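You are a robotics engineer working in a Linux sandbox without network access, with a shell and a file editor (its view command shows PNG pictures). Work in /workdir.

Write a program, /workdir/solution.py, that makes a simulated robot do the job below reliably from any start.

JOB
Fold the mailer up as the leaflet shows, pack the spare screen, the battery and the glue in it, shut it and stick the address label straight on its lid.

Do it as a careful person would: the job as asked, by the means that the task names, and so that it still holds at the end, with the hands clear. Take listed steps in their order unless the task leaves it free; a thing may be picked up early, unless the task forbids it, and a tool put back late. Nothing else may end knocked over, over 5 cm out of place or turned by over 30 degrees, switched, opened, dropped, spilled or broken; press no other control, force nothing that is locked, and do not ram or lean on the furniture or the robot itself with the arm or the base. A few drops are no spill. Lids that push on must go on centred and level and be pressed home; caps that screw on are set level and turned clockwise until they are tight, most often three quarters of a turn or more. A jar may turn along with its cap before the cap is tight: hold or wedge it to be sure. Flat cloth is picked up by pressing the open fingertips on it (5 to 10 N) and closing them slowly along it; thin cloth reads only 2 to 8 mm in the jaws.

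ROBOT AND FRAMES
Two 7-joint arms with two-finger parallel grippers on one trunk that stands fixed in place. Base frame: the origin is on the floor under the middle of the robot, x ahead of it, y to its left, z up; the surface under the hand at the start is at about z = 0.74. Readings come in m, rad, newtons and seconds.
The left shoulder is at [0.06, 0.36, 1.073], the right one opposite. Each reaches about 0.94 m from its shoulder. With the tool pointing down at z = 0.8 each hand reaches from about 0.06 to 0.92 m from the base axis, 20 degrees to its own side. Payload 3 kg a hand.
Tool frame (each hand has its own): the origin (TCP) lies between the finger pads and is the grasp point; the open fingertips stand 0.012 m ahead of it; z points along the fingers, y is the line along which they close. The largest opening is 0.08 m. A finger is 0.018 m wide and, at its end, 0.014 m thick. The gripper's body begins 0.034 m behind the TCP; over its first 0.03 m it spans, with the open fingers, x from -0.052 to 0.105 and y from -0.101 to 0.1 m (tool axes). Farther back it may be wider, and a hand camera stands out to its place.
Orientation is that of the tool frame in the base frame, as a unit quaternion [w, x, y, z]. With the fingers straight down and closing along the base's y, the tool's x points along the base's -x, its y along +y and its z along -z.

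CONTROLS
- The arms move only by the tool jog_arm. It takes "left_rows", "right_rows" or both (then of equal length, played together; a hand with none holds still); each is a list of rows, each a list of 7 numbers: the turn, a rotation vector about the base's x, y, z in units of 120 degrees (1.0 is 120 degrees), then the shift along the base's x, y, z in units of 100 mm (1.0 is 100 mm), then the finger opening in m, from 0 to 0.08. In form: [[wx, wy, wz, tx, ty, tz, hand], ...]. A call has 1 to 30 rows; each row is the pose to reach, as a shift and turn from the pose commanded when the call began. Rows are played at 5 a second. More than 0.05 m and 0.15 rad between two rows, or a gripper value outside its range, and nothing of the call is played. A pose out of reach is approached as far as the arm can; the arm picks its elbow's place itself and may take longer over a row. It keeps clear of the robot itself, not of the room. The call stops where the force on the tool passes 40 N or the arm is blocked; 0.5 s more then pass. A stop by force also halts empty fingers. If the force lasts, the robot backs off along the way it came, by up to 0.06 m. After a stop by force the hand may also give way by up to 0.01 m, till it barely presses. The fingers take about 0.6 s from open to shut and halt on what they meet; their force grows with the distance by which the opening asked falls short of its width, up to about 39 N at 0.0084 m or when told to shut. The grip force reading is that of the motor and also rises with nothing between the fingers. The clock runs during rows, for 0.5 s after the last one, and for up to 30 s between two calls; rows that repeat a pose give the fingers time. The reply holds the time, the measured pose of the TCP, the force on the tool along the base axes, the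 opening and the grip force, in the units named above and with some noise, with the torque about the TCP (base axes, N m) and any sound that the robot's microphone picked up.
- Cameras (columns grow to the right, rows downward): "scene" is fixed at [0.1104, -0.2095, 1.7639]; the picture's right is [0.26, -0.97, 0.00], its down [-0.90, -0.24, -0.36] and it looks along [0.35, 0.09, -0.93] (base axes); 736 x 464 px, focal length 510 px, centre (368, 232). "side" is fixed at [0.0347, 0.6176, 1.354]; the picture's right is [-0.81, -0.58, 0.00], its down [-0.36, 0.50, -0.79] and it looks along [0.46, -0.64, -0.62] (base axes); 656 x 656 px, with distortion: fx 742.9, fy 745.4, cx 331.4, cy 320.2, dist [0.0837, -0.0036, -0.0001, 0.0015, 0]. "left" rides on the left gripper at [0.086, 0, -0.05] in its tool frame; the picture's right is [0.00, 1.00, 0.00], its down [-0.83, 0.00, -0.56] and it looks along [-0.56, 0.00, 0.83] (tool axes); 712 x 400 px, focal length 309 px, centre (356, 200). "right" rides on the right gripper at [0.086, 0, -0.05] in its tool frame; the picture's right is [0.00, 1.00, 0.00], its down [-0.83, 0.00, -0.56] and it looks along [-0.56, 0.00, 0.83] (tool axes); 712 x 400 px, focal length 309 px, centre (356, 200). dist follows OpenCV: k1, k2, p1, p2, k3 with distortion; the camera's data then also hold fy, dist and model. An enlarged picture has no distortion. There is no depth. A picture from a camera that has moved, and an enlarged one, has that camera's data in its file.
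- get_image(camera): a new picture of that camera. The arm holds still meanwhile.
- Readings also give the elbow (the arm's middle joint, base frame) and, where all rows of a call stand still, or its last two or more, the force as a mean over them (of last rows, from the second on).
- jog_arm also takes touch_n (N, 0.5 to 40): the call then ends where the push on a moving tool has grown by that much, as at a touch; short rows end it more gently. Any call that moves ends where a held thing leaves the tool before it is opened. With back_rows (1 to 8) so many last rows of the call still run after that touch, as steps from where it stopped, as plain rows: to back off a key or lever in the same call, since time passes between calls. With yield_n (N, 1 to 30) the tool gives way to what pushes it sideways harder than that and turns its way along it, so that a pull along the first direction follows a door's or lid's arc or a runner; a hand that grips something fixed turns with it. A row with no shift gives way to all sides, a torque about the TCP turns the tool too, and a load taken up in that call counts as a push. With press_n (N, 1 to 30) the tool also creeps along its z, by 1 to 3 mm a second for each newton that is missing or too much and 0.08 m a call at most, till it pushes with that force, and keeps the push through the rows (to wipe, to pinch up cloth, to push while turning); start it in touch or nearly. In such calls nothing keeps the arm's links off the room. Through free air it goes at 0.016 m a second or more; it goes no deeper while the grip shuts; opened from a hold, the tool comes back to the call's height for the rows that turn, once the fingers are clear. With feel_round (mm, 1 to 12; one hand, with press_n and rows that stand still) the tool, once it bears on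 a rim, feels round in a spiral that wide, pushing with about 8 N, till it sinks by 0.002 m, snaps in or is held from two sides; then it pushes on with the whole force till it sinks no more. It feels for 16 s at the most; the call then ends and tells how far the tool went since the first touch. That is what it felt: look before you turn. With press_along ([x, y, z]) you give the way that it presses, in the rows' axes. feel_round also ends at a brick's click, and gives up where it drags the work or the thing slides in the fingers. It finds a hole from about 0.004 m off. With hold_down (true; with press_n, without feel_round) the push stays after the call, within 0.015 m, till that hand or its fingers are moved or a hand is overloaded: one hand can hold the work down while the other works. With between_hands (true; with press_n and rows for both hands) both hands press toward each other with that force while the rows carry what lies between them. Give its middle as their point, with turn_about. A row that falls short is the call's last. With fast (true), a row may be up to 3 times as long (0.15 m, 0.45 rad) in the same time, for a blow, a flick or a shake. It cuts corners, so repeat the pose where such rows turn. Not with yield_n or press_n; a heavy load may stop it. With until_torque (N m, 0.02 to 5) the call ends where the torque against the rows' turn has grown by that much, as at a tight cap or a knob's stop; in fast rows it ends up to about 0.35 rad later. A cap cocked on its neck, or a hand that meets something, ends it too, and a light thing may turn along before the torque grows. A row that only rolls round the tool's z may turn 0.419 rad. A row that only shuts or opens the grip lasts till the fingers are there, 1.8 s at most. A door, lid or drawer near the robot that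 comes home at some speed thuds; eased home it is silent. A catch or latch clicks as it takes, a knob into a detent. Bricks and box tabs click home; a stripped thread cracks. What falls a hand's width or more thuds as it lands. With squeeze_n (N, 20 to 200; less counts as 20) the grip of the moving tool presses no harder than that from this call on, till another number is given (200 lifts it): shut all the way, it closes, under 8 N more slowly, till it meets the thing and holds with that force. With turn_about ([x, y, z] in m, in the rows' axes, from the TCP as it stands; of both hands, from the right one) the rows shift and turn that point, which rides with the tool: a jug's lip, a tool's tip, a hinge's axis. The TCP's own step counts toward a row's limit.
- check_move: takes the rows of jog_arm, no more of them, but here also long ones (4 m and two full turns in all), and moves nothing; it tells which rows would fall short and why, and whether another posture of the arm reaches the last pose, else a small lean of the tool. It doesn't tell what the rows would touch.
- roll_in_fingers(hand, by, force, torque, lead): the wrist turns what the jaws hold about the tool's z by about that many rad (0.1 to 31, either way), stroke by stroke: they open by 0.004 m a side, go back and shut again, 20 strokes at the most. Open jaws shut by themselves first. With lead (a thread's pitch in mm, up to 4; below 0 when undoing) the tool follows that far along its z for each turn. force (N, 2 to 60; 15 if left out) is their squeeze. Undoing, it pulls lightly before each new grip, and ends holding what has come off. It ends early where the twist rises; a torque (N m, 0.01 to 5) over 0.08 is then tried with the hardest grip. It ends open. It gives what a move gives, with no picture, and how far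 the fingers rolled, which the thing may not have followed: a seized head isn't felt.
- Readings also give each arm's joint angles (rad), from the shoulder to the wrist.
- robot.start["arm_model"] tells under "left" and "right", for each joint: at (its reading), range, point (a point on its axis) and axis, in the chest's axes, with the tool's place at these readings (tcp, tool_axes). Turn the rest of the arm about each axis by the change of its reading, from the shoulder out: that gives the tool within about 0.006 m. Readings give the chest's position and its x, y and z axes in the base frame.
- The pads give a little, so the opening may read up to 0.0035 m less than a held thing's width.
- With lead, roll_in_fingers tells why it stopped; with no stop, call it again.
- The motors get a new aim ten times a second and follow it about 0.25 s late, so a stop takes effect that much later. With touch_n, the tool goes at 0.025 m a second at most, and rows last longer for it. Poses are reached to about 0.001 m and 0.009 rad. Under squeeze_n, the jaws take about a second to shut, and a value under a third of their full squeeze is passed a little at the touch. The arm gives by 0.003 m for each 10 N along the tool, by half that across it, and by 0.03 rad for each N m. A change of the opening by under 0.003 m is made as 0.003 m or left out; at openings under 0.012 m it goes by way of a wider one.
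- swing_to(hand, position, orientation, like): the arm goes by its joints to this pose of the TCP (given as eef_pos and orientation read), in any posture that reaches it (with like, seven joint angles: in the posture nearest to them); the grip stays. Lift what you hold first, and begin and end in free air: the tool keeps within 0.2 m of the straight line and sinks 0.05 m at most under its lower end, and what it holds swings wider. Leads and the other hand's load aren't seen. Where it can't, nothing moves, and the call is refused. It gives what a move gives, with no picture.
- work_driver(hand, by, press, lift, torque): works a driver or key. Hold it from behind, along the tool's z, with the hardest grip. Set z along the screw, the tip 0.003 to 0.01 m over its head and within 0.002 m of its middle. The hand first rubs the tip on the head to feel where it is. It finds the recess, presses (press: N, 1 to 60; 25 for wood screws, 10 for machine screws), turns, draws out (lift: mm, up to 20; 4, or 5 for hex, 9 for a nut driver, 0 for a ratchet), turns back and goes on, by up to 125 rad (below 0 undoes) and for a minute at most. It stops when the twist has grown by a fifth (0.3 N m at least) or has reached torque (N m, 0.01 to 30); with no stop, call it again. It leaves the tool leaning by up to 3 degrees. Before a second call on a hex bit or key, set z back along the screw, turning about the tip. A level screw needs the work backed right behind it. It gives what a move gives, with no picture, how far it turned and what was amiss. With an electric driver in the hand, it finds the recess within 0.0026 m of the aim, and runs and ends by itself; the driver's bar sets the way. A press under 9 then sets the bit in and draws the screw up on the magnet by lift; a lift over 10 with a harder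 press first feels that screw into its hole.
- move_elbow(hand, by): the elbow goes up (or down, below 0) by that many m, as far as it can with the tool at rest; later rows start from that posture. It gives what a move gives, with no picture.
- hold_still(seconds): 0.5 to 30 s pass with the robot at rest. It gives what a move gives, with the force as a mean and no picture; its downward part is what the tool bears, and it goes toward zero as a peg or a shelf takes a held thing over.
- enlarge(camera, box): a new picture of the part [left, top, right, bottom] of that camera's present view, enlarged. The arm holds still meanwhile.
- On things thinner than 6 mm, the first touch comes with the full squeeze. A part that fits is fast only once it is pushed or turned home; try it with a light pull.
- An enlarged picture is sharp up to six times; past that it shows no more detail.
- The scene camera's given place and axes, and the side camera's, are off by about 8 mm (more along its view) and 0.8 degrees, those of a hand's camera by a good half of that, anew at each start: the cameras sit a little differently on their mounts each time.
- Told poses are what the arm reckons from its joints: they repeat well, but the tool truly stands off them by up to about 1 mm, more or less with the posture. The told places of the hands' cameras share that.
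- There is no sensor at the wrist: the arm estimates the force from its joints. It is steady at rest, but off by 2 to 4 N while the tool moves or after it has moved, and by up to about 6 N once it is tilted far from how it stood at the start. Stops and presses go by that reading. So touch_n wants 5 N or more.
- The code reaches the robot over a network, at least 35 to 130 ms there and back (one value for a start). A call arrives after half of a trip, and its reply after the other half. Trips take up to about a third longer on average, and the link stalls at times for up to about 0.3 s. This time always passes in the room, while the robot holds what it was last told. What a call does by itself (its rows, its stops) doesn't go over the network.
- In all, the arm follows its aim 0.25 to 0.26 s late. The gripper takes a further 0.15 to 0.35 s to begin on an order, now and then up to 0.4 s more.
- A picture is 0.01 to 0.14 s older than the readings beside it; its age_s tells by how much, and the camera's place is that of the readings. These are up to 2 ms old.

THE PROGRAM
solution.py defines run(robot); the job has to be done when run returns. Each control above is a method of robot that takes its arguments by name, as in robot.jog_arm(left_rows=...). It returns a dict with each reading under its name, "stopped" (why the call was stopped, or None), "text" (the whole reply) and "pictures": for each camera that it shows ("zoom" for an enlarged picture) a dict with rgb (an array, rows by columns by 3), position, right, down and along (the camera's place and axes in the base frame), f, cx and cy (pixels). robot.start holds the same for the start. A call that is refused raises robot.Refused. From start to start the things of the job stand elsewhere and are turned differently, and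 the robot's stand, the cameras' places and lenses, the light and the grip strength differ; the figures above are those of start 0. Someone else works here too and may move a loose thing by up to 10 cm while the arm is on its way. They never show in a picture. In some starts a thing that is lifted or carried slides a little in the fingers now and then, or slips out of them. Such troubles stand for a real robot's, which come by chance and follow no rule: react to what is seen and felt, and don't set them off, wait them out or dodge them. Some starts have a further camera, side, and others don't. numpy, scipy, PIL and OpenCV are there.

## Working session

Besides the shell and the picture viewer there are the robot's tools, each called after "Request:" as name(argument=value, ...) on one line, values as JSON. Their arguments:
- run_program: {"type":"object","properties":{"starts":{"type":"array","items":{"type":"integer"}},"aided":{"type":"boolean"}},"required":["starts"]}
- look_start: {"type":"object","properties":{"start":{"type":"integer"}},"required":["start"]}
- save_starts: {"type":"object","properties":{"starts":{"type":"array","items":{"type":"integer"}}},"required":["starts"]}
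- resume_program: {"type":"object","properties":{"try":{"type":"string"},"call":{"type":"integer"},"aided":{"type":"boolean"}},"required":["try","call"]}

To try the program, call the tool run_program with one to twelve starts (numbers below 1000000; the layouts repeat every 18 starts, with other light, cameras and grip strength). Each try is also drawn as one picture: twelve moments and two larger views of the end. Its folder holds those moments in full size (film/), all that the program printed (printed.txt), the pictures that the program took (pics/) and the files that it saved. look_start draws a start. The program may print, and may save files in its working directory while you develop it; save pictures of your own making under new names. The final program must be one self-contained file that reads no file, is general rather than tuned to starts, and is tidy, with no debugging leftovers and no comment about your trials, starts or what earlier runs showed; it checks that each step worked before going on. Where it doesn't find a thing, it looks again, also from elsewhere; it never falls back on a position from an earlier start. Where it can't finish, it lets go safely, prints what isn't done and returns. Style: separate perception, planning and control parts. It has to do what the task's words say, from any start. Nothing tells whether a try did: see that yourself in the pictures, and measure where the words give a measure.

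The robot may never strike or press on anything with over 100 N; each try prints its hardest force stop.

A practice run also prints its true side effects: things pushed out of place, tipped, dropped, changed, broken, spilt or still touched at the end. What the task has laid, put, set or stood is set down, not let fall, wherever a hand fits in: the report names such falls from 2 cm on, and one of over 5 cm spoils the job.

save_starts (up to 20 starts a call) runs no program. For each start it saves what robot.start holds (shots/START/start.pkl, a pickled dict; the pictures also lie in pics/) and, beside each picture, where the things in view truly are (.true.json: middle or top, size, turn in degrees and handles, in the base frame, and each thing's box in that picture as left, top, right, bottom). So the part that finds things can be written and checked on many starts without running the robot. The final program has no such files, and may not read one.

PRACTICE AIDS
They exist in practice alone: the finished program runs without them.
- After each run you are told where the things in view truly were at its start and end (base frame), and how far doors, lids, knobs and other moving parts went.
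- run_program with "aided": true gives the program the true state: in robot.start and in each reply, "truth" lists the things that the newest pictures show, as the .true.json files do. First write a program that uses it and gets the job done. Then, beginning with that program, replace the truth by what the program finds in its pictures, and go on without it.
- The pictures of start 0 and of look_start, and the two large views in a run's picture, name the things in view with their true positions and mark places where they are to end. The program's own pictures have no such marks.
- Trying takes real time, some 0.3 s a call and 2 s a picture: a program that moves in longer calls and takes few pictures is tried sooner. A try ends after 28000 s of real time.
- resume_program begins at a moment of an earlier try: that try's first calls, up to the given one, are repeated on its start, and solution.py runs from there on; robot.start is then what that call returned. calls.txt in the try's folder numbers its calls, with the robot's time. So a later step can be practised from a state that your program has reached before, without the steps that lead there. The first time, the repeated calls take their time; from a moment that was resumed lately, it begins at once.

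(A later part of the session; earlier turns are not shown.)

Request:
run_program(starts=[74,75,76,77,78,79,80,81], aided=true)

```text
start 74: the program ran to its end; ended at 1563 s after 777 calls; force stops 1, the hardest at 40 N; side effects: none; picture: runs/199_start74/film.png
truly, at the start (base frame, m): mailer middle [0.545, -0.087, 0.741], turned -106.0 degrees; spare screen middle [0.489, 0.268, 0.748], turned -91.0 degrees; mailer inside top [0.549, -0.088, 0.743], turned -106.0 degrees; battery middle [0.759, 0.155, 0.748], turned 168.0 degrees; glue middle [0.662, 0.393, 0.749], turned 37.0 degrees; address label middle [0.553, -0.402, 0.815], turned -57.0 degrees; mailer right back ear middle [0.593, -0.211, 0.741], turned to 0.0 degrees (shut 90.0, open 0.0); mailer back wall middle [0.624, -0.109, 0.741], turned to -0.0 degrees (shut 90.0, open 0.0); mailer right lid wing middle [0.672, -0.228, 0.741], turned to 0.0 degrees (shut 90.0, open 0.0); mailer right outer wall middle [0.512, -0.203, 0.741], turned to -0.0 degrees (shut 90.0, open 0.0); mailer lid middle [0.7, -0.131, 0.741], turned to -0.0 degrees (shut 90.0, open 0.0); mailer right wall top middle [0.502, -0.238, 0.741], turned to -0.0 degrees (shut 90.0, open 0.0); mailer right inner wall middle [0.493, -0.271, 0.741], turned to -0.0 degrees (shut 90.0, open 0.0); label feeder middle [0.587, -0.379, 0.777], turned -57.0 degrees; mailer right front ear middle [0.439, -0.167, 0.741], turned to -0.0 degrees (shut 90.0, open 0.0); mailer left back ear middle [0.651, -0.006, 0.741], turned to 0.0 degrees (shut 90.0, open 0.0)
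truly, at the end (base frame, m): mailer middle [0.515, 0.048, 0.741], turned -91.0 degrees; spare screen middle [0.516, 0.054, 0.751], turned -91.0 degrees; mailer inside top [0.519, 0.048, 0.743], turned -91.0 degrees; battery middle [0.518, 0.051, 0.767], turned 88.0 degrees; glue middle [0.519, 0.049, 0.784], turned 88.0 degrees; address label middle [0.51, 0.047, 0.806], turned -90.0 degrees; mailer left wall top middle [0.517, 0.134, 0.807], turned to 89.8 degrees (shut 90.0, open 0.0); mailer left front ear middle [0.489, 0.134, 0.773], turned to 89.4 degrees (shut 90.0, open 0.0); mailer left lid wing middle [0.519, 0.125, 0.781], turned to 89.8 degrees (shut 90.0, open 0.0); mailer left outer wall middle [0.517, 0.137, 0.774], turned to 89.6 degrees (shut 90.0, open 0.0); mailer left inner wall middle [0.517, 0.13, 0.775], turned to 89.5 degrees (shut 90.0, open 0.0); mailer left back ear middle [0.544, 0.133, 0.772], turned to 89.4 degrees (shut 90.0, open 0.0); label feeder middle [0.587, -0.379, 0.777], turned -57.0 degrees; mailer lid middle [0.515, 0.048, 0.804], turned to 91.5 degrees (shut 90.0, open 0.0); mailer right wall top middle [0.513, -0.037, 0.807], turned to 90.2 degrees (shut 90.0, open 0.0); mailer front wall middle [0.465, 0.05, 0.774], turned to 89.2 degrees (shut 90.0, open 0.0)
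truly, parts that move: mailer right back ear turns from 90 (shut) to 0 (open) degrees: 0 at the start, -34.6 to 151.7 on the way, 89.4 at the end; mailer back wall turns from 90 (shut) to 0 (open) degrees: -0 at the start, -0.1 to 149.8 on the way, 91.2 at the end; mailer right lid wing turns from 90 (shut) to 0 (open) degrees: 0 at the start, 0 to 150.8 on the way, 89.4 at the end; mailer right outer wall turns from 90 (shut) to 0 (open) degrees: -0 at the start, -0.1 to 90.5 on the way, 89.6 at the end; mailer lid turns from 90 (shut) to 0 (open) degrees: -0 at the start, -103.2 to 91.5 on the way, 91.5 at the end; mailer right wall top turns from 90 (shut) to 0 (open) degrees: -0 at the start, -0.9 to 92.9 on the way, 90.2 at the end; mailer right inner wall turns from 90 (shut) to 0 (open) degrees: -0 at the start, -0 to 140.3 on the way, 89.2 at the end; mailer right front ear turns from 90 (shut) to 0 (open) degrees: -0 at the start, -44.7 to 154.5 on the way, 89.4 at the end
The mailer is folded, packed, shut and labelled.

start 75: the program ran to its end; ended at 1519 s after 768 calls; force stops 0; side effects: none; picture: runs/199_start75/film.png
truly, at the start (base frame, m): mailer middle [0.685, -0.036, 0.741], turned 130.0 degrees; spare screen middle [0.485, 0.183, 0.748], turned 38.0 degrees; mailer inside top [0.682, -0.038, 0.743], turned 130.0 degrees; battery middle [0.709, 0.175, 0.748], turned -41.0 degrees; glue middle [0.554, 0.331, 0.749], turned -89.0 degrees; address label middle [0.53, -0.467, 0.815], turned -95.0 degrees; mailer left lid wing middle [0.626, -0.216, 0.741], turned to 0.0 degrees (shut 90.0, open 0.0); mailer right inner wall middle [0.563, 0.112, 0.741], turned to -0.0 degrees (shut 90.0, open 0.0); label feeder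 middle [0.571, -0.47, 0.777], turned -95.0 degrees; mailer tuck flap middle [0.502, -0.187, 0.741], turned to -0.0 degrees (shut 90.0, open 0.0); mailer right wall top middle [0.585, 0.085, 0.741], turned to -0.0 degrees (shut 90.0, open 0.0); mailer lid middle [0.561, -0.139, 0.741], turned to -0.0 degrees (shut 90.0, open 0.0); mailer right front ear middle [0.679, 0.097, 0.741], turned to -0.0 degrees (shut 90.0, open 0.0); mailer left back ear middle [0.692, -0.169, 0.741], turned to 0.0 degrees (shut 90.0, open 0.0); mailer right outer wall middle [0.608, 0.057, 0.741], turned to -0.0 degrees (shut 90.0, open 0.0); mailer back wall middle [0.622, -0.088, 0.741], turned to -0.0 degrees (shut 90.0, open 0.0)
truly, at the end (base frame, m): mailer middle [0.474, 0.021, 0.741], turned -91.0 degrees; spare screen middle [0.475, 0.021, 0.751], turned 90.0 degrees; mailer inside top [0.478, 0.021, 0.743], turned -91.0 degrees; battery middle [0.475, 0.02, 0.767], turned -91.0 degrees; glue middle [0.476, 0.018, 0.784], turned -91.0 degrees; address label middle [0.472, 0.02, 0.806], turned -91.0 degrees; mailer left wall top middle [0.475, 0.106, 0.807], turned to 89.3 degrees (shut 90.0, open 0.0); mailer right wall top middle [0.473, -0.064, 0.806], turned to 90.4 degrees (shut 90.0, open 0.0); mailer left lid wing middle [0.477, 0.098, 0.781], turned to 89.1 degrees (shut 90.0, open 0.0); mailer left outer wall middle [0.475, 0.11, 0.774], turned to 89.6 degrees (shut 90.0, open 0.0); mailer left front ear middle [0.447, 0.106, 0.773], turned to 89.4 degrees (shut 90.0, open 0.0); mailer left inner wall middle [0.475, 0.102, 0.775], turned to 90.0 degrees (shut 90.0, open 0.0); mailer left back ear middle [0.502, 0.106, 0.772], turned to 89.4 degrees (shut 90.0, open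 0.0); mailer right outer wall middle [0.473, -0.068, 0.774], turned to 89.6 degrees (shut 90.0, open 0.0); mailer right lid wing middle [0.475, -0.056, 0.781], turned to 89.1 degrees (shut 90.0, open 0.0); mailer right front ear middle [0.445, -0.064, 0.773], turned to 89.4 degrees (shut 90.0, open 0.0)
truly, parts that move: mailer left lid wing turns from 90 (shut) to 0 (open) degrees: 0 at the start, 0 to 149.3 on the way, 89.1 at the end; mailer right inner wall turns from 90 (shut) to 0 (open) degrees: -0 at the start, -0 to 139.7 on the way, 89 at the end; mailer tuck flap turns from 90 (shut) to 0 (open) degrees: -0 at the start, -0.1 to 113.6 on the way, 88.1 at the end; mailer right wall top turns from 90 (shut) to 0 (open) degrees: -0 at the start, -1 to 92.6 on the way, 90.4 at the end; mailer lid turns from 90 (shut) to 0 (open) degrees: -0 at the start, -104.1 to 91.5 on the way, 91.5 at the end; mailer right front ear turns from 90 (shut) to 0 (open) degrees: -0 at the start, -45.1 to 154.7 on the way, 89.4 at the end; mailer left back ear turns from 90 (shut) to 0 (open) degrees: 0 at the start, -35.5 to 151.5 on the way, 89.4 at the end; mailer right outer wall turns from 90 (shut) to 0 (open) degrees: -0 at the start, -0.1 to 90.4 on the way, 89.6 at the end
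Drawing back, as a move was cut short: stopped in row 7 (left hand): the held thing left the tool
The mailer is folded, packed, shut and labelled.

start 76: the program ran to its end; ended at 1305 s after 630 calls; force stops 0; side effects: none; picture: runs/199_start76/film.png
truly, at the start (base frame, m): mailer middle [0.56, -0.055, 0.741], turned -9.0 degrees; spare screen middle [0.46, 0.245, 0.748], turned 136.0 degrees; mailer inside top [0.56, -0.051, 0.743], turned -9.0 degrees; battery middle [0.589, 0.327, 0.748], turned 67.0 degrees; glue middle [0.672, 0.209, 0.749], turned -19.0 degrees; address label middle [0.508, -0.436, 0.815], turned -61.0 degrees; mailer front wall middle [0.547, -0.135, 0.741], turned to 0.0 degrees (shut 90.0, open 0.0); mailer right front ear middle [0.653, -0.15, 0.741], turned to -0.0 degrees (shut 90.0, open 0.0); mailer tuck flap middle [0.596, 0.18, 0.741], turned to -0.0 degrees (shut 90.0, open 0.0); mailer left front ear middle [0.443, -0.118, 0.741], turned to -0.0 degrees (shut 90.0, open 0.0); mailer right outer wall middle [0.679, -0.073, 0.741], turned to -0.0 degrees (shut 90.0, open 0.0); mailer lid middle [0.584, 0.104, 0.741], turned to -0.0 degrees (shut 90.0, open 0.0); mailer right wall top middle [0.715, -0.079, 0.741], turned to -0.0 degrees (shut 90.0, open 0.0); mailer left outer wall middle [0.44, -0.037, 0.741], turned to -0.0 degrees (shut 90.0, open 0.0); mailer left lid wing middle [0.485, 0.119, 0.741], turned to 0.0 degrees (shut 90.0, open 0.0); label feeder middle [0.544, -0.416, 0.777], turned -61.0 degrees
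truly, at the end (base frame, m): mailer middle [0.483, 0.024, 0.741], turned -89.0 degrees; spare screen middle [0.485, 0.027, 0.751], turned 90.0 degrees; mailer inside top [0.487, 0.024, 0.743], turned -89.0 degrees; battery middle [0.486, 0.027, 0.767], turned 91.0 degrees; glue middle [0.487, 0.023, 0.784], turned -89.0 degrees; address label middle [0.481, 0.025, 0.806], turned -89.0 degrees; mailer left wall top middle [0.482, 0.109, 0.807], turned to 89.5 degrees (shut 90.0, open 0.0); mailer right wall top middle [0.484, -0.061, 0.806], turned to 90.9 degrees (shut 90.0, open 0.0); mailer left lid wing middle [0.484, 0.101, 0.781], turned to 89.7 degrees (shut 90.0, open 0.0); mailer left outer wall middle [0.482, 0.113, 0.774], turned to 89.6 degrees (shut 90.0, open 0.0); mailer left front ear middle [0.454, 0.109, 0.773], turned to 89.4 degrees (shut 90.0, open 0.0); mailer left inner wall middle [0.482, 0.105, 0.775], turned to 89.9 degrees (shut 90.0, open 0.0); label feeder middle [0.544, -0.416, 0.777], turned -61.0 degrees; mailer left back ear middle [0.509, 0.11, 0.772], turned to 89.4 degrees (shut 90.0, open 0.0); mailer right outer wall middle [0.484, -0.065, 0.774], turned to 89.6 degrees (shut 90.0, open 0.0); mailer lid middle [0.483, 0.024, 0.804], turned to 91.5 degrees (shut 90.0, open 0.0)
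truly, parts that move: mailer front wall turns from 90 (shut) to 0 (open) degrees: 0 at the start, 0 to 149 on the way, 89.2 at the end; mailer right front ear turns from 90 (shut) to 0 (open) degrees: -0 at the start, -45.3 to 154.7 on the way, 89.4 at the end; mailer tuck flap turns from 90 (shut) to 0 (open) degrees: -0 at the start, -0 to 116.8 on the way, 88.1 at the end; mailer left front ear turns from 90 (shut) to 0 (open) degrees: -0 at the start, -53.4 to 150.3 on the way, 89.4 at the end; mailer right outer wall turns from 90 (shut) to 0 (open) degrees: -0 at the start, -0.1 to 90.5 on the way, 89.6 at the end; mailer lid turns from 90 (shut) to 0 (open) degrees: -0 at the start, -104 to 91.5 on the way, 91.5 at the end; mailer right wall top turns from 90 (shut) to 0 (open) degrees: -0 at the start, -0.9 to 92.9 on the way, 90.9 at the end; mailer left outer wall turns from 90 (shut) to 0 (open) degrees: -0 at the start, -0.4 to 90.5 on the way, 89.6 at the end
The mailer is folded, packed, shut and labelled.

start 77: the program ran to its end; ended at 1365 s after 646 calls; force stops 0; side effects: none; picture: runs/199_start77/film.png
truly, at the start (base frame, m): mailer middle [0.67, -0.112, 0.741], turned 68.0 degrees; spare screen middle [0.399, 0.184, 0.748], turned -177.0 degrees; mailer inside top [0.666, -0.111, 0.743], turned 68.0 degrees; battery middle [0.572, 0.224, 0.748], turned 61.0 degrees; glue middle [0.724, 0.252, 0.749], turned 98.0 degrees; address label middle [0.579, -0.385, 0.815], turned -112.0 degrees; mailer left inner wall middle [0.598, -0.29, 0.741], turned to -0.0 degrees (shut 90.0, open 0.0); mailer left back ear middle [0.556, -0.181, 0.741], turned to 0.0 degrees (shut 90.0, open 0.0); mailer left wall top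 middle [0.611, -0.257, 0.741], turned to -0.0 degrees (shut 90.0, open 0.0); label feeder middle [0.616, -0.4, 0.777], turned -112.0 degrees; mailer left lid wing middle [0.483, -0.145, 0.741], turned to 0.0 degrees (shut 90.0, open 0.0); mailer left outer wall middle [0.625, -0.224, 0.741], turned to -0.0 degrees (shut 90.0, open 0.0); mailer right inner wall middle [0.742, 0.066, 0.741], turned to -0.0 degrees (shut 90.0, open 0.0); mailer right lid wing middle [0.559, 0.042, 0.741], turned to 0.0 degrees (shut 90.0, open 0.0); mailer right back ear middle [0.636, 0.017, 0.741], turned to 0.0 degrees (shut 90.0, open 0.0); mailer right wall top middle [0.729, 0.033, 0.741], turned to -0.0 degrees (shut 90.0, open 0.0)
truly, at the end (base frame, m): mailer middle [0.483, 0.022, 0.741], turned -89.0 degrees; spare screen middle [0.483, 0.027, 0.751], turned 91.0 degrees; mailer inside top [0.487, 0.022, 0.743], turned -89.0 degrees; battery middle [0.485, 0.021, 0.767], turned 91.0 degrees; glue middle [0.484, 0.021, 0.784], turned 91.0 degrees; address label middle [0.482, 0.022, 0.806], turned -90.0 degrees; mailer left wall top middle [0.482, 0.107, 0.807], turned to 88.4 degrees (shut 90.0, open 0.0); mailer right wall top middle [0.484, -0.063, 0.807], turned to 90.0 degrees (shut 90.0, open 0.0); mailer left lid wing middle [0.484, 0.099, 0.781], turned to 89.2 degrees (shut 90.0, open 0.0); mailer left outer wall middle [0.482, 0.111, 0.774], turned to 89.6 degrees (shut 90.0, open 0.0); mailer left front ear middle [0.454, 0.107, 0.773], turned to 89.4 degrees (shut 90.0, open 0.0); mailer left inner wall middle [0.482, 0.104, 0.775], turned to 91.0 degrees (shut 90.0, open 0.0); mailer left back ear middle [0.509, 0.108, 0.772], turned to 89.4 degrees (shut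 90.0, open 0.0); mailer right outer wall middle [0.484, -0.066, 0.774], turned to 89.6 degrees (shut 90.0, open 0.0); mailer right lid wing middle [0.486, -0.055, 0.781], turned to 89.3 degrees (shut 90.0, open 0.0); mailer right front ear middle [0.456, -0.063, 0.773], turned to 89.4 degrees (shut 90.0, open 0.0)
truly, parts that move: mailer left inner wall turns from 90 (shut) to 0 (open) degrees: -0 at the start, -0 to 140.6 on the way, 91 at the end; mailer left back ear turns from 90 (shut) to 0 (open) degrees: 0 at the start, -35.8 to 148.9 on the way, 89.4 at the end; mailer left wall top turns from 90 (shut) to 0 (open) degrees: -0 at the start, -0.7 to 91.7 on the way, 88.4 at the end; mailer left lid wing turns from 90 (shut) to 0 (open) degrees: 0 at the start, 0 to 151.7 on the way, 89.2 at the end; mailer left outer wall turns from 90 (shut) to 0 (open) degrees: -0 at the start, -0.3 to 90.5 on the way, 89.6 at the end; mailer right inner wall turns from 90 (shut) to 0 (open) degrees: -0 at the start, -0 to 140.9 on the way, 89.4 at the end; mailer right lid wing turns from 90 (shut) to 0 (open) degrees: 0 at the start, 0 to 149.7 on the way, 89.3 at the end; mailer right back ear turns from 90 (shut) to 0 (open) degrees: 0 at the start, -35.8 to 150.4 on the way, 89.4 at the end
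The mailer is folded, packed, shut and labelled.

start 78: the program ran to its end; ended at 1376 s after 671 calls; force stops 0; side effects: none; picture: runs/199_start78/film.png
truly, at the start (base frame, m): mailer middle [0.531, -0.107, 0.741], turned -126.0 degrees; spare screen middle [0.491, 0.115, 0.748], turned -160.0 degrees; mailer inside top [0.534, -0.109, 0.743], turned -126.0 degrees; battery middle [0.585, 0.305, 0.748], turned 9.0 degrees; glue middle [0.658, 0.201, 0.749], turned 57.0 degrees; address label middle [0.657, -0.429, 0.815], turned -108.0 degrees; mailer left inner wall middle [0.644, 0.047, 0.741], turned to -0.0 degrees (shut 90.0, open 0.0); mailer right back ear middle [0.532, -0.24, 0.741], turned to 0.0 degrees (shut 90.0, open 0.0); mailer right lid wing middle [0.6, -0.283, 0.741], turned to 0.0 degrees (shut 90.0, open 0.0); mailer left front ear middle [0.529, 0.026, 0.741], turned to -0.0 degrees (shut 90.0, open 0.0); mailer left wall top middle [0.624, 0.019, 0.741], turned to -0.0 degrees (shut 90.0, open 0.0); mailer right wall top middle [0.437, -0.233, 0.741], turned to -0.0 degrees (shut 90.0, open 0.0); mailer right outer wall middle [0.459, -0.204, 0.741], turned to -0.0 degrees (shut 90.0, open 0.0); mailer right inner wall middle [0.417, -0.261, 0.741], turned to -0.0 degrees (shut 90.0, open 0.0); mailer left outer wall middle [0.602, -0.01, 0.741], turned to -0.0 degrees (shut 90.0, open 0.0); mailer back wall middle [0.596, -0.155, 0.741], turned to -0.0 degrees (shut 90.0, open 0.0)
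truly, at the end (base frame, m): mailer middle [0.483, 0.022, 0.741], turned -91.0 degrees; spare screen middle [0.484, 0.026, 0.751], turned -92.0 degrees; mailer inside top [0.487, 0.022, 0.743], turned -91.0 degrees; battery middle [0.485, 0.025, 0.767], turned -92.0 degrees; glue middle [0.485, 0.022, 0.784], turned 89.0 degrees; address label middle [0.482, 0.022, 0.806], turned -90.0 degrees; mailer left wall top middle [0.484, 0.108, 0.807], turned to 89.7 degrees (shut 90.0, open 0.0); mailer right wall top middle [0.482, -0.063, 0.806], turned to 90.5 degrees (shut 90.0, open 0.0); mailer left lid wing middle [0.486, 0.1, 0.781], turned to 89.3 degrees (shut 90.0, open 0.0); mailer left outer wall middle [0.484, 0.111, 0.774], turned to 89.6 degrees (shut 90.0, open 0.0); mailer left front ear middle [0.456, 0.108, 0.773], turned to 89.4 degrees (shut 90.0, open 0.0); mailer left inner wall middle [0.484, 0.104, 0.775], turned to 89.6 degrees (shut 90.0, open 0.0); mailer left back ear middle [0.511, 0.107, 0.772], turned to 89.4 degrees (shut 90.0, open 0.0); mailer right outer wall middle [0.482, -0.066, 0.774], turned to 89.6 degrees (shut 90.0, open 0.0); mailer right lid wing middle [0.484, -0.055, 0.781], turned to 89.1 degrees (shut 90.0, open 0.0); mailer right front ear middle [0.454, -0.062, 0.773], turned to 89.4 degrees (shut 90.0, open 0.0)
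truly, parts that move: mailer left inner wall turns from 90 (shut) to 0 (open) degrees: -0 at the start, -0 to 139.8 on the way, 89.6 at the end; mailer right back ear turns from 90 (shut) to 0 (open) degrees: 0 at the start, -34.1 to 148.3 on the way, 89.4 at the end; mailer right lid wing turns from 90 (shut) to 0 (open) degrees: 0 at the start, 0 to 149.9 on the way, 89.1 at the end; mailer left front ear turns from 90 (shut) to 0 (open) degrees: -0 at the start, -55.1 to 151.1 on the way, 89.4 at the end; mailer left wall top turns from 90 (shut) to 0 (open) degrees: -0 at the start, -0.9 to 92.6 on the way, 89.7 at the end; mailer right wall top turns from 90 (shut) to 0 (open) degrees: -0 at the start, -0.9 to 92.7 on the way, 90.5 at the end; mailer right outer wall turns from 90 (shut) to 0 (open) degrees: -0 at the start, -0.1 to 90.5 on the way, 89.6 at the end; mailer right inner wall turns from 90 (shut) to 0 (open) degrees: -0 at the start, -0 to 140.3 on the way, 88.9 at the end
The mailer is folded, packed, shut and labelled.

start 79: the program ran to its end; ended at 1330 s after 631 calls; force stops 0; side effects: none; picture: runs/199_start79/film.png
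truly, at the start (base frame, m): mailer middle [0.464, -0.197, 0.741], turned -74.0 degrees; spare screen middle [0.684, 0.207, 0.748], turned 54.0 degrees; mailer inside top [0.467, -0.196, 0.743], turned -74.0 degrees; battery middle [0.449, 0.296, 0.748], turned -163.0 degrees; glue middle [0.647, 0.076, 0.749], turned -172.0 degrees; address label middle [0.628, -0.396, 0.815], turned -88.0 degrees; mailer right outer wall middle [0.497, -0.313, 0.741], turned to -0.0 degrees (shut 90.0, open 0.0); mailer right front ear middle [0.417, -0.322, 0.741], turned to -0.0 degrees (shut 90.0, open 0.0); mailer right wall top middle [0.508, -0.348, 0.741], turned to -0.0 degrees (shut 90.0, open 0.0); mailer front wall middle [0.386, -0.22, 0.741], turned to 0.0 degrees (shut 90.0, open 0.0); mailer right back ear middle [0.57, -0.277, 0.741], turned to 0.0 degrees (shut 90.0, open 0.0); mailer back wall middle [0.542, -0.174, 0.741], turned to -0.0 degrees (shut 90.0, open 0.0); mailer right inner wall middle [0.517, -0.381, 0.741], turned to -0.0 degrees (shut 90.0, open 0.0); mailer right lid wing middle [0.646, -0.249, 0.741], turned to 0.0 degrees (shut 90.0, open 0.0); mailer left front ear middle [0.357, -0.117, 0.741], turned to -0.0 degrees (shut 90.0, open 0.0); mailer lid middle [0.619, -0.152, 0.741], turned to -0.0 degrees (shut 90.0, open 0.0)
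truly, at the end (base frame, m): mailer middle [0.488, 0.026, 0.741], turned -89.0 degrees; spare screen middle [0.489, 0.028, 0.751], turned 91.0 degrees; mailer inside top [0.492, 0.026, 0.743], turned -89.0 degrees; battery middle [0.49, 0.025, 0.767], turned -88.0 degrees; glue middle [0.489, 0.024, 0.784], turned 91.0 degrees; address label middle [0.485, 0.029, 0.806], turned -89.0 degrees; mailer left wall top middle [0.486, 0.111, 0.807], turned to 90.2 degrees (shut 90.0, open 0.0); mailer left outer wall middle [0.486, 0.115, 0.774], turned to 89.6 degrees (shut 90.0, open 0.0); mailer left lid wing middle [0.488, 0.103, 0.781], turned to 90.8 degrees (shut 90.0, open 0.0); mailer left front ear middle [0.458, 0.111, 0.773], turned to 89.4 degrees (shut 90.0, open 0.0); mailer right wall top middle [0.49, -0.059, 0.807], turned to 90.4 degrees (shut 90.0, open 0.0); mailer left inner wall middle [0.486, 0.108, 0.775], turned to 89.2 degrees (shut 90.0, open 0.0); mailer left back ear middle [0.513, 0.112, 0.772], turned to 89.4 degrees (shut 90.0, open 0.0); mailer lid middle [0.488, 0.026, 0.804], turned to 91.5 degrees (shut 90.0, open 0.0); mailer right outer wall middle [0.49, -0.062, 0.774], turned to 89.6 degrees (shut 90.0, open 0.0); mailer right front ear middle [0.462, -0.06, 0.773], turned to 89.4 degrees (shut 90.0, open 0.0)
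truly, parts that move: mailer right outer wall turns from 90 (shut) to 0 (open) degrees: -0 at the start, -0.1 to 90.5 on the way, 89.6 at the end; mailer right front ear turns from 90 (shut) to 0 (open) degrees: -0 at the start, -50.4 to 156.6 on the way, 89.4 at the end; mailer right wall top turns from 90 (shut) to 0 (open) degrees: -0 at the start, -1.1 to 92.9 on the way, 90.4 at the end; mailer front wall turns from 90 (shut) to 0 (open) degrees: 0 at the start, 0 to 151.2 on the way, 89.2 at the end; mailer right back ear turns from 90 (shut) to 0 (open) degrees: 0 at the start, -35.3 to 150.2 on the way, 89.4 at the end; mailer back wall turns from 90 (shut) to 0 (open) degrees: -0 at the start, -0 to 149.9 on the way, 91.2 at the end; mailer right inner wall turns from 90 (shut) to 0 (open) degrees: -0 at the start, -0 to 140.5 on the way, 89 at the end; mailer right lid wing turns from 90 (shut) to 0 (open) degrees: 0 at the start, 0 to 150.6 on the way, 89.1 at the end
The mailer is folded, packed, shut and labelled.

start 80: the program ran to its end; ended at 1318 s after 630 calls; force stops 1, the hardest at 41 N; side effects: none; picture: runs/199_start80/film.png
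truly, at the start (base frame, m): mailer middle [0.467, -0.15, 0.741], turned -29.0 degrees; spare screen middle [0.279, 0.196, 0.748], turned 94.0 degrees; mailer inside top [0.469, -0.147, 0.743], turned -29.0 degrees; battery middle [0.417, 0.206, 0.748], turned 31.0 degrees; glue middle [0.527, 0.197, 0.749], turned -110.0 degrees; address label middle [0.402, -0.449, 0.815], turned -104.0 degrees; mailer front wall middle [0.428, -0.222, 0.741], turned to 0.0 degrees (shut 90.0, open 0.0); mailer right front ear middle [0.522, -0.271, 0.741], turned to -0.0 degrees (shut 90.0, open 0.0); label feeder middle [0.442, -0.459, 0.777], turned -104.0 degrees; mailer right outer wall middle [0.573, -0.208, 0.741], turned to -0.0 degrees (shut 90.0, open 0.0); mailer right wall top middle [0.604, -0.225, 0.741], turned to -0.0 degrees (shut 90.0, open 0.0); mailer left front ear middle [0.335, -0.17, 0.741], turned to -0.0 degrees (shut 90.0, open 0.0); mailer right inner wall middle [0.635, -0.242, 0.741], turned to -0.0 degrees (shut 90.0, open 0.0); mailer right back ear middle [0.598, -0.131, 0.741], turned to 0.0 degrees (shut 90.0, open 0.0); mailer tuck flap middle [0.58, 0.058, 0.741], turned to -0.0 degrees (shut 90.0, open 0.0); mailer back wall middle [0.506, -0.079, 0.741], turned to -0.0 degrees (shut 90.0, open 0.0)
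truly, at the end (base frame, m): mailer middle [0.435, 0.019, 0.741], turned -87.0 degrees; spare screen middle [0.437, 0.022, 0.751], turned 92.0 degrees; mailer inside top [0.439, 0.019, 0.743], turned -87.0 degrees; battery middle [0.438, 0.02, 0.767], turned 93.0 degrees; glue middle [0.439, 0.018, 0.784], turned -87.0 degrees; address label middle [0.436, 0.021, 0.806], turned -86.0 degrees; mailer left wall top middle [0.431, 0.104, 0.807], turned to 88.4 degrees (shut 90.0, open 0.0); mailer right wall top middle [0.44, -0.066, 0.806], turned to 91.9 degrees (shut 90.0, open 0.0); mailer left lid wing middle [0.433, 0.096, 0.781], turned to 90.6 degrees (shut 90.0, open 0.0); mailer left outer wall middle [0.431, 0.108, 0.774], turned to 89.6 degrees (shut 90.0, open 0.0); mailer left back ear middle [0.458, 0.106, 0.772], turned to 89.4 degrees (shut 90.0, open 0.0); mailer left inner wall middle [0.431, 0.101, 0.775], turned to 91.0 degrees (shut 90.0, open 0.0); mailer left front ear middle [0.403, 0.103, 0.773], turned to 89.4 degrees (shut 90.0, open 0.0); label feeder middle [0.442, -0.459, 0.777], turned -104.0 degrees; mailer right outer wall middle [0.44, -0.069, 0.774], turned to 89.6 degrees (shut 90.0, open 0.0); mailer right lid wing middle [0.441, -0.058, 0.781], turned to 89.1 degrees (shut 90.0, open 0.0)
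truly, parts that move: mailer front wall turns from 90 (shut) to 0 (open) degrees: 0 at the start, 0 to 151.4 on the way, 89.2 at the end; mailer right front ear turns from 90 (shut) to 0 (open) degrees: -0 at the start, -49.3 to 152.1 on the way, 89.4 at the end; mailer right outer wall turns from 90 (shut) to 0 (open) degrees: -0 at the start, -0.1 to 90.5 on the way, 89.6 at the end; mailer right wall top turns from 90 (shut) to 0 (open) degrees: -0 at the start, -1 to 94.6 on the way, 91.9 at the end; mailer left front ear turns from 90 (shut) to 0 (open) degrees: -0 at the start, -56.7 to 146.1 on the way, 89.4 at the end; mailer right inner wall turns from 90 (shut) to 0 (open) degrees: -0 at the start, -0 to 140.4 on the way, 87.5 at the end; mailer right back ear turns from 90 (shut) to 0 (open) degrees: 0 at the start, -38.1 to 152.2 on the way, 89.4 at the end; mailer tuck flap turns from 90 (shut) to 0 (open) degrees: -0 at the start, -0.1 to 125.3 on the way, 88.1 at the end
Drawing back, as a move was cut short: stopped in row 7 (left hand): the force on the tool passed its limit at 41 N
The mailer is folded, packed, shut and labelled.

start 81: the program ran to its end; ended at 1432 s after 700 calls; force stops 0; side effects: none; picture: runs/199_start81/film.png
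truly, at the start (base frame, m): mailer middle [0.473, -0.016, 0.741], turned 127.0 degrees; spare screen middle [0.601, 0.173, 0.748], turned -12.0 degrees; mailer inside top [0.47, -0.018, 0.743], turned 127.0 degrees; battery middle [0.47, 0.315, 0.748], turned 137.0 degrees; glue middle [0.648, 0.372, 0.749], turned -92.0 degrees; address label middle [0.606, -0.382, 0.815], turned -84.0 degrees; mailer left inner wall middle [0.59, -0.168, 0.741], turned to -0.0 degrees (shut 90.0, open 0.0); mailer left wall top middle [0.568, -0.14, 0.741], turned to -0.0 degrees (shut 90.0, open 0.0); mailer left back ear middle [0.474, -0.149, 0.741], turned to 0.0 degrees (shut 90.0, open 0.0); mailer left outer wall middle [0.547, -0.112, 0.741], turned to -0.0 degrees (shut 90.0, open 0.0); label feeder middle [0.646, -0.378, 0.777], turned -84.0 degrees; mailer left lid wing middle [0.407, -0.193, 0.741], turned to 0.0 degrees (shut 90.0, open 0.0); mailer left front ear middle [0.601, -0.052, 0.741], turned to -0.0 degrees (shut 90.0, open 0.0); mailer right inner wall middle [0.357, 0.137, 0.741], turned to -0.0 degrees (shut 90.0, open 0.0); mailer right front ear middle [0.472, 0.117, 0.741], turned to -0.0 degrees (shut 90.0, open 0.0); mailer back wall middle [0.408, -0.065, 0.741], turned to -0.0 degrees (shut 90.0, open 0.0)
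truly, at the end (base frame, m): mailer middle [0.486, 0.021, 0.741], turned -89.0 degrees; spare screen middle [0.488, 0.022, 0.751], turned -89.0 degrees; mailer inside top [0.49, 0.021, 0.743], turned -89.0 degrees; battery middle [0.488, 0.021, 0.767], turned 91.0 degrees; glue middle [0.488, 0.019, 0.784], turned -89.0 degrees; address label middle [0.484, 0.019, 0.806], turned -90.0 degrees; mailer left wall top middle [0.485, 0.106, 0.807], turned to 90.3 degrees (shut 90.0, open 0.0); mailer right wall top middle [0.487, -0.065, 0.807], turned to 90.2 degrees (shut 90.0, open 0.0); mailer left lid wing middle [0.487, 0.098, 0.781], turned to 89.1 degrees (shut 90.0, open 0.0); mailer left outer wall middle [0.485, 0.109, 0.774], turned to 89.6 degrees (shut 90.0, open 0.0); mailer left front ear middle [0.457, 0.105, 0.773], turned to 89.4 degrees (shut 90.0, open 0.0); mailer left inner wall middle [0.485, 0.102, 0.775], turned to 89.0 degrees (shut 90.0, open 0.0); mailer left back ear middle [0.512, 0.106, 0.772], turned to 89.4 degrees (shut 90.0, open 0.0); mailer right outer wall middle [0.487, -0.068, 0.774], turned to 89.6 degrees (shut 90.0, open 0.0); mailer right front ear middle [0.459, -0.065, 0.773], turned to 89.4 degrees (shut 90.0, open 0.0); mailer right lid wing middle [0.489, -0.056, 0.781], turned to 90.3 degrees (shut 90.0, open 0.0)
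truly, parts that move: mailer left inner wall turns from 90 (shut) to 0 (open) degrees: -0 at the start, -0 to 140.6 on the way, 89 at the end; mailer left wall top turns from 90 (shut) to 0 (open) degrees: -0 at the start, -0.7 to 92.8 on the way, 90.3 at the end; mailer left back ear turns from 90 (shut) to 0 (open) degrees: 0 at the start, -39.2 to 150.8 on the way, 89.4 at the end; mailer left outer wall turns from 90 (shut) to 0 (open) degrees: -0 at the start, -0.1 to 90.5 on the way, 89.6 at the end; mailer left lid wing turns from 90 (shut) to 0 (open) degrees: 0 at the start, 0 to 152.5 on the way, 89.1 at the end; mailer left front ear turns from 90 (shut) to 0 (open) degrees: -0 at the start, -55.2 to 149.9 on the way, 89.4 at the end; mailer right inner wall turns from 90 (shut) to 0 (open) degrees: -0 at the start, -0 to 140.2 on the way, 89.1 at the end; mailer right front ear turns from 90 (shut) to 0 (open) degrees: -0 at the start, -47.3 to 154.1 on the way, 89.4 at the end
Drawing back, as a move was cut short: stopped in row 8 (left hand): the held thing left the tool
Drawing back, as a move was cut short: stopped in row 12 (left hand): the held thing left the tool
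The mailer is folded, packed, shut and labelled.
```

```bash
cd /workdir; python3 exp/brief2.py | cut -c1-420 | head -90
```

```text
== 199_start74 [STOP173 row 3 (left): passed its limit at 40 N ]; AGAIN crease_tuck@202; AGAIN crease_tuck@218; AGAIN crease_tuck@234; AGAIN crease_tuck@250; AGAIN crease_tuck@266 | 3 laid [ 2. -4.] 2.0 | The mailer is folded, packed, shut and labelled.
== 199_start75 rim 43/73; AGAIN carry_by_tuck@450; AGAIN lock_sides@466; AGAIN press_lining_home left@466; withdraw#604; AGAIN pack battery@616; #621 battery moved 34 | 3 laid [ 1. -1.] 0.6 | The mailer is folded, packed, shut and labelled.
== 199_start76 #483 battery moved 90 | 3 laid [-2. -1.] -0.6 | The mailer is folded, packed, shut and labelled.
== 199_start77  | 2 laid [-0. -0.] -0.5 | The mailer is folded, packed, shut and labelled.
== 199_start78  | 2 laid [ 1. -0.] 0.5 | The mailer is folded, packed, shut and labelled.
== 199_start79  | 2 laid [-4. -2.] -1.2 | The mailer is folded, packed, shut and labelled.
== 199_start80 [STOP532 row 7 (left): passed its limit at 41 N ]; withdraw#532; AGAIN shut_lid@544 | 2 laid [-2.  1.] 0.9 | The mailer is folded, packed, shut and labelled.
== 199_start81 withdraw#41; #48 battery moved 124; withdraw#532; AGAIN pack battery@544 | 3 laid [ 1. -1.] -0.3 | The mailer is folded, packed, shut and labelled.
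```

```bash
cd /workdir; wc -l src/*.py; cat runs/199_start74/log.txt | cut -c1-260 | sed -n 1,200p
```

```text
  115 src/a_geometry.py
  115 src/b_model.py
  363 src/c_perception.py
  163 src/d1_layout.py
  272 src/d2_poses.py
  125 src/e_rig.py
  710 src/f_job.py
 1863 total
survey [ 2. -0.  0.] [-0.  2. -0.] [2. 1. 0.] [-0.  3.  0.] [ 3. -2.  0.] places (640, -30, 28) (500, 40, 24)
#7 set_aside glue
#17 set_down glue
#28 set_aside spare screen
#38 set_down spare screen
#49 set_aside battery
#59 set_down battery
#82 look 546,-87,-106 s0.97 err 1,-0,0  |F3
#82 carry_by_corners
#107 look 611,-32,-77 s0.97 err 1,-1,0  |F3
#107 carry_by_corners
#124 look 615,-31,-63 s0.97 err 2,-0,0  |F3
#124 carry_by_corners
#152 look 627,-30,-0 s0.97 err 2,-0,1  |F3
#152 carry_by_corners
#168 look 639,-28,2 s0.97 err 2,-1,1  |F3
#168 crease_front
  #173 STOP stopped in row 3 (left hand): the force on the tool passed its limit at 40 N (the readings are from after the stop); the commanded
#186 look 640,-31,2 s0.97 err 3,-1,-0 F=16(15) |F18
#186 crease_tuck
#202 look 640,-29,2 s0.97 err 3,-1,0 F=17(16) T=0(0) |F23
#202 crease_tuck
#218 look 639,-28,2 s0.97 err 2,-1,0 F=17(16) T=1(0) |F21
#218 crease_tuck
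#234 look 640,-26,2 s0.97 err 2,-1,0 F=17(16) T=0(0) |F24
#234 crease_tuck
#250 look 640,-24,3 s0.97 err 2,-1,1 F=17(16) T=0(0) |F24
#250 crease_tuck
#266 look 640,-22,3 s0.97 err 2,-0,-0 F=18(16) T=0(0) |F23
#266 crease_tuck
#282 look 640,-20,3 s0.97 err 2,-1,-0 F=17(16) T=10(10) |F24
#282 fold_back
#286 press_wall_down left back
#302 look 641,-23,2 s0.96 err 3,0,0 B=90(90) LID=9(7) Lbe=-17(-17) Rbe=-18(-17) |F23
#302 fold_front
#305 press_wall_down right front
#321 look 641,-21,3 s0.94 err 3,-0,-0 F=95(89) Lfe=-17(-15) Rfe=-15(-15) |F24
#321 carry_by_tuck
#338 look 504,43,-90 s0.96 err 2,1,0  |F4
#338 fold_back_ear left
#358 look 504,43,-90 s0.96 err 2,1,0 B=77 Lfe=-29(-29) Lbe=93(89) |F23
#358 fold_front_ear left
#374 look 506,43,-90 s0.96 err 2,1,-0 F=81 Lfe=92(88) |F21
#374 fold_back_ear right
#394 look 506,44,-90 s0.96 err 2,1,1 B=78(77) Rfe=-23(-24) Rbe=95(89) |F20
#394 fold_front_ear right
#410 look 507,44,-90 s0.96 err 2,1,-0 F=78(77) Rfe=87(91) Rbe=95(89) |F20
#410 straighten_front
#424 look 509,44,-90 s0.95 err 2,1,0 F=89(90) Lfe=93(88) Rbe=95(89) |F24
#424 straighten_back
#440 look 508,44,-90 s0.94 err 1,1,0 B=88(88) LID=7(6) Lfe=93(88) Rbe=96(89) |F19
#440 crease_linings
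#460 look 508,42,-90 s0.94 err 2,0,0 Low=1 Liw=26(29) Lfe=93(88) Row=2(0) Riw=25(29) Rbe=96(89) |F17
#460 lock_sides
#460 raise_sides
#463 press_lining_home right
  #471 STOP stopped in row 1 (right hand): the held thing left the tool; the commanded pose is now the measured one
  #487 heard: click
rim 87/92
#497 press_lining_home left
  #505 STOP stopped in row 1 (left hand): the held thing left the tool; the commanded pose is now the measured one
  #509 STOP stopped in row 3 (left hand): the held thing left the tool; the commanded pose is now the measured one
  #517 heard: click
rim 89/91
#536 look 509,42,-89 s0.90 err 2,0,1 F=92 B=89 LID=7(6) Low=89(90) Ltop=90(89) Liw=90(91) Row=90(90) Rtop=90(87) Riw=90(92) Rbe=96(89) |F28
#536 fold_tuck
#556 look 510,45,-89 s0.94 err 3,-0,-0 LID=-64(-64) T=59(61) Rbe=96(89) |F18
#556 fold_wing left
#573 look 511,47,-89 s0.94 err 3,1,-0 LID=-63(-64) Lwing=95(90) Rbe=96(89) |F19 in 0.00,0.00,0.00
#573 fold_wing right
#590 look 512,46,-89 s0.94 err 3,0,-0 LID=-63(-63) Rbe=96(89) Rwing=91(90) |F23 in 0.00,0.00,0.00
#590 pack spare screen
#623 look 514,47,-90 s0.78 err 3,0,1 Rbe=96(89) |F3 in 0.64,0.00,0.10
#623 pack battery
#656 look 514,47,-90 s0.78 err 2,0,1 Rbe=96(89) |F3 in 0.15,0.59,0.07
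#656 pack glue
#687 look 514,47,-91 s0.78 err 2,0,0 Rbe=96(89) |F3 in 0.12,0.13,0.72
#687 shut_lid
#710 look 517,50,-91 s0.94 err 2,0,-0 LID=86(92) T=89(88) Rbe=96(89) |F18
#710 stick_label
#710 peel_label
laid [1. 5.] -0.2
laid [-0. -0.] -0.0
#758 look 517,50,-91 s0.73 err 2,-0,-0 LID=85(92) Rbe=96(89) |F18 gap(25, 'blade/hand#733')
laid [ 2. -4.] 2.0
#758 press_label
#777 look 516,48,-91 s0.73 err 1,0,-0 LID=85(92) Rbe=96(89) |F3
```

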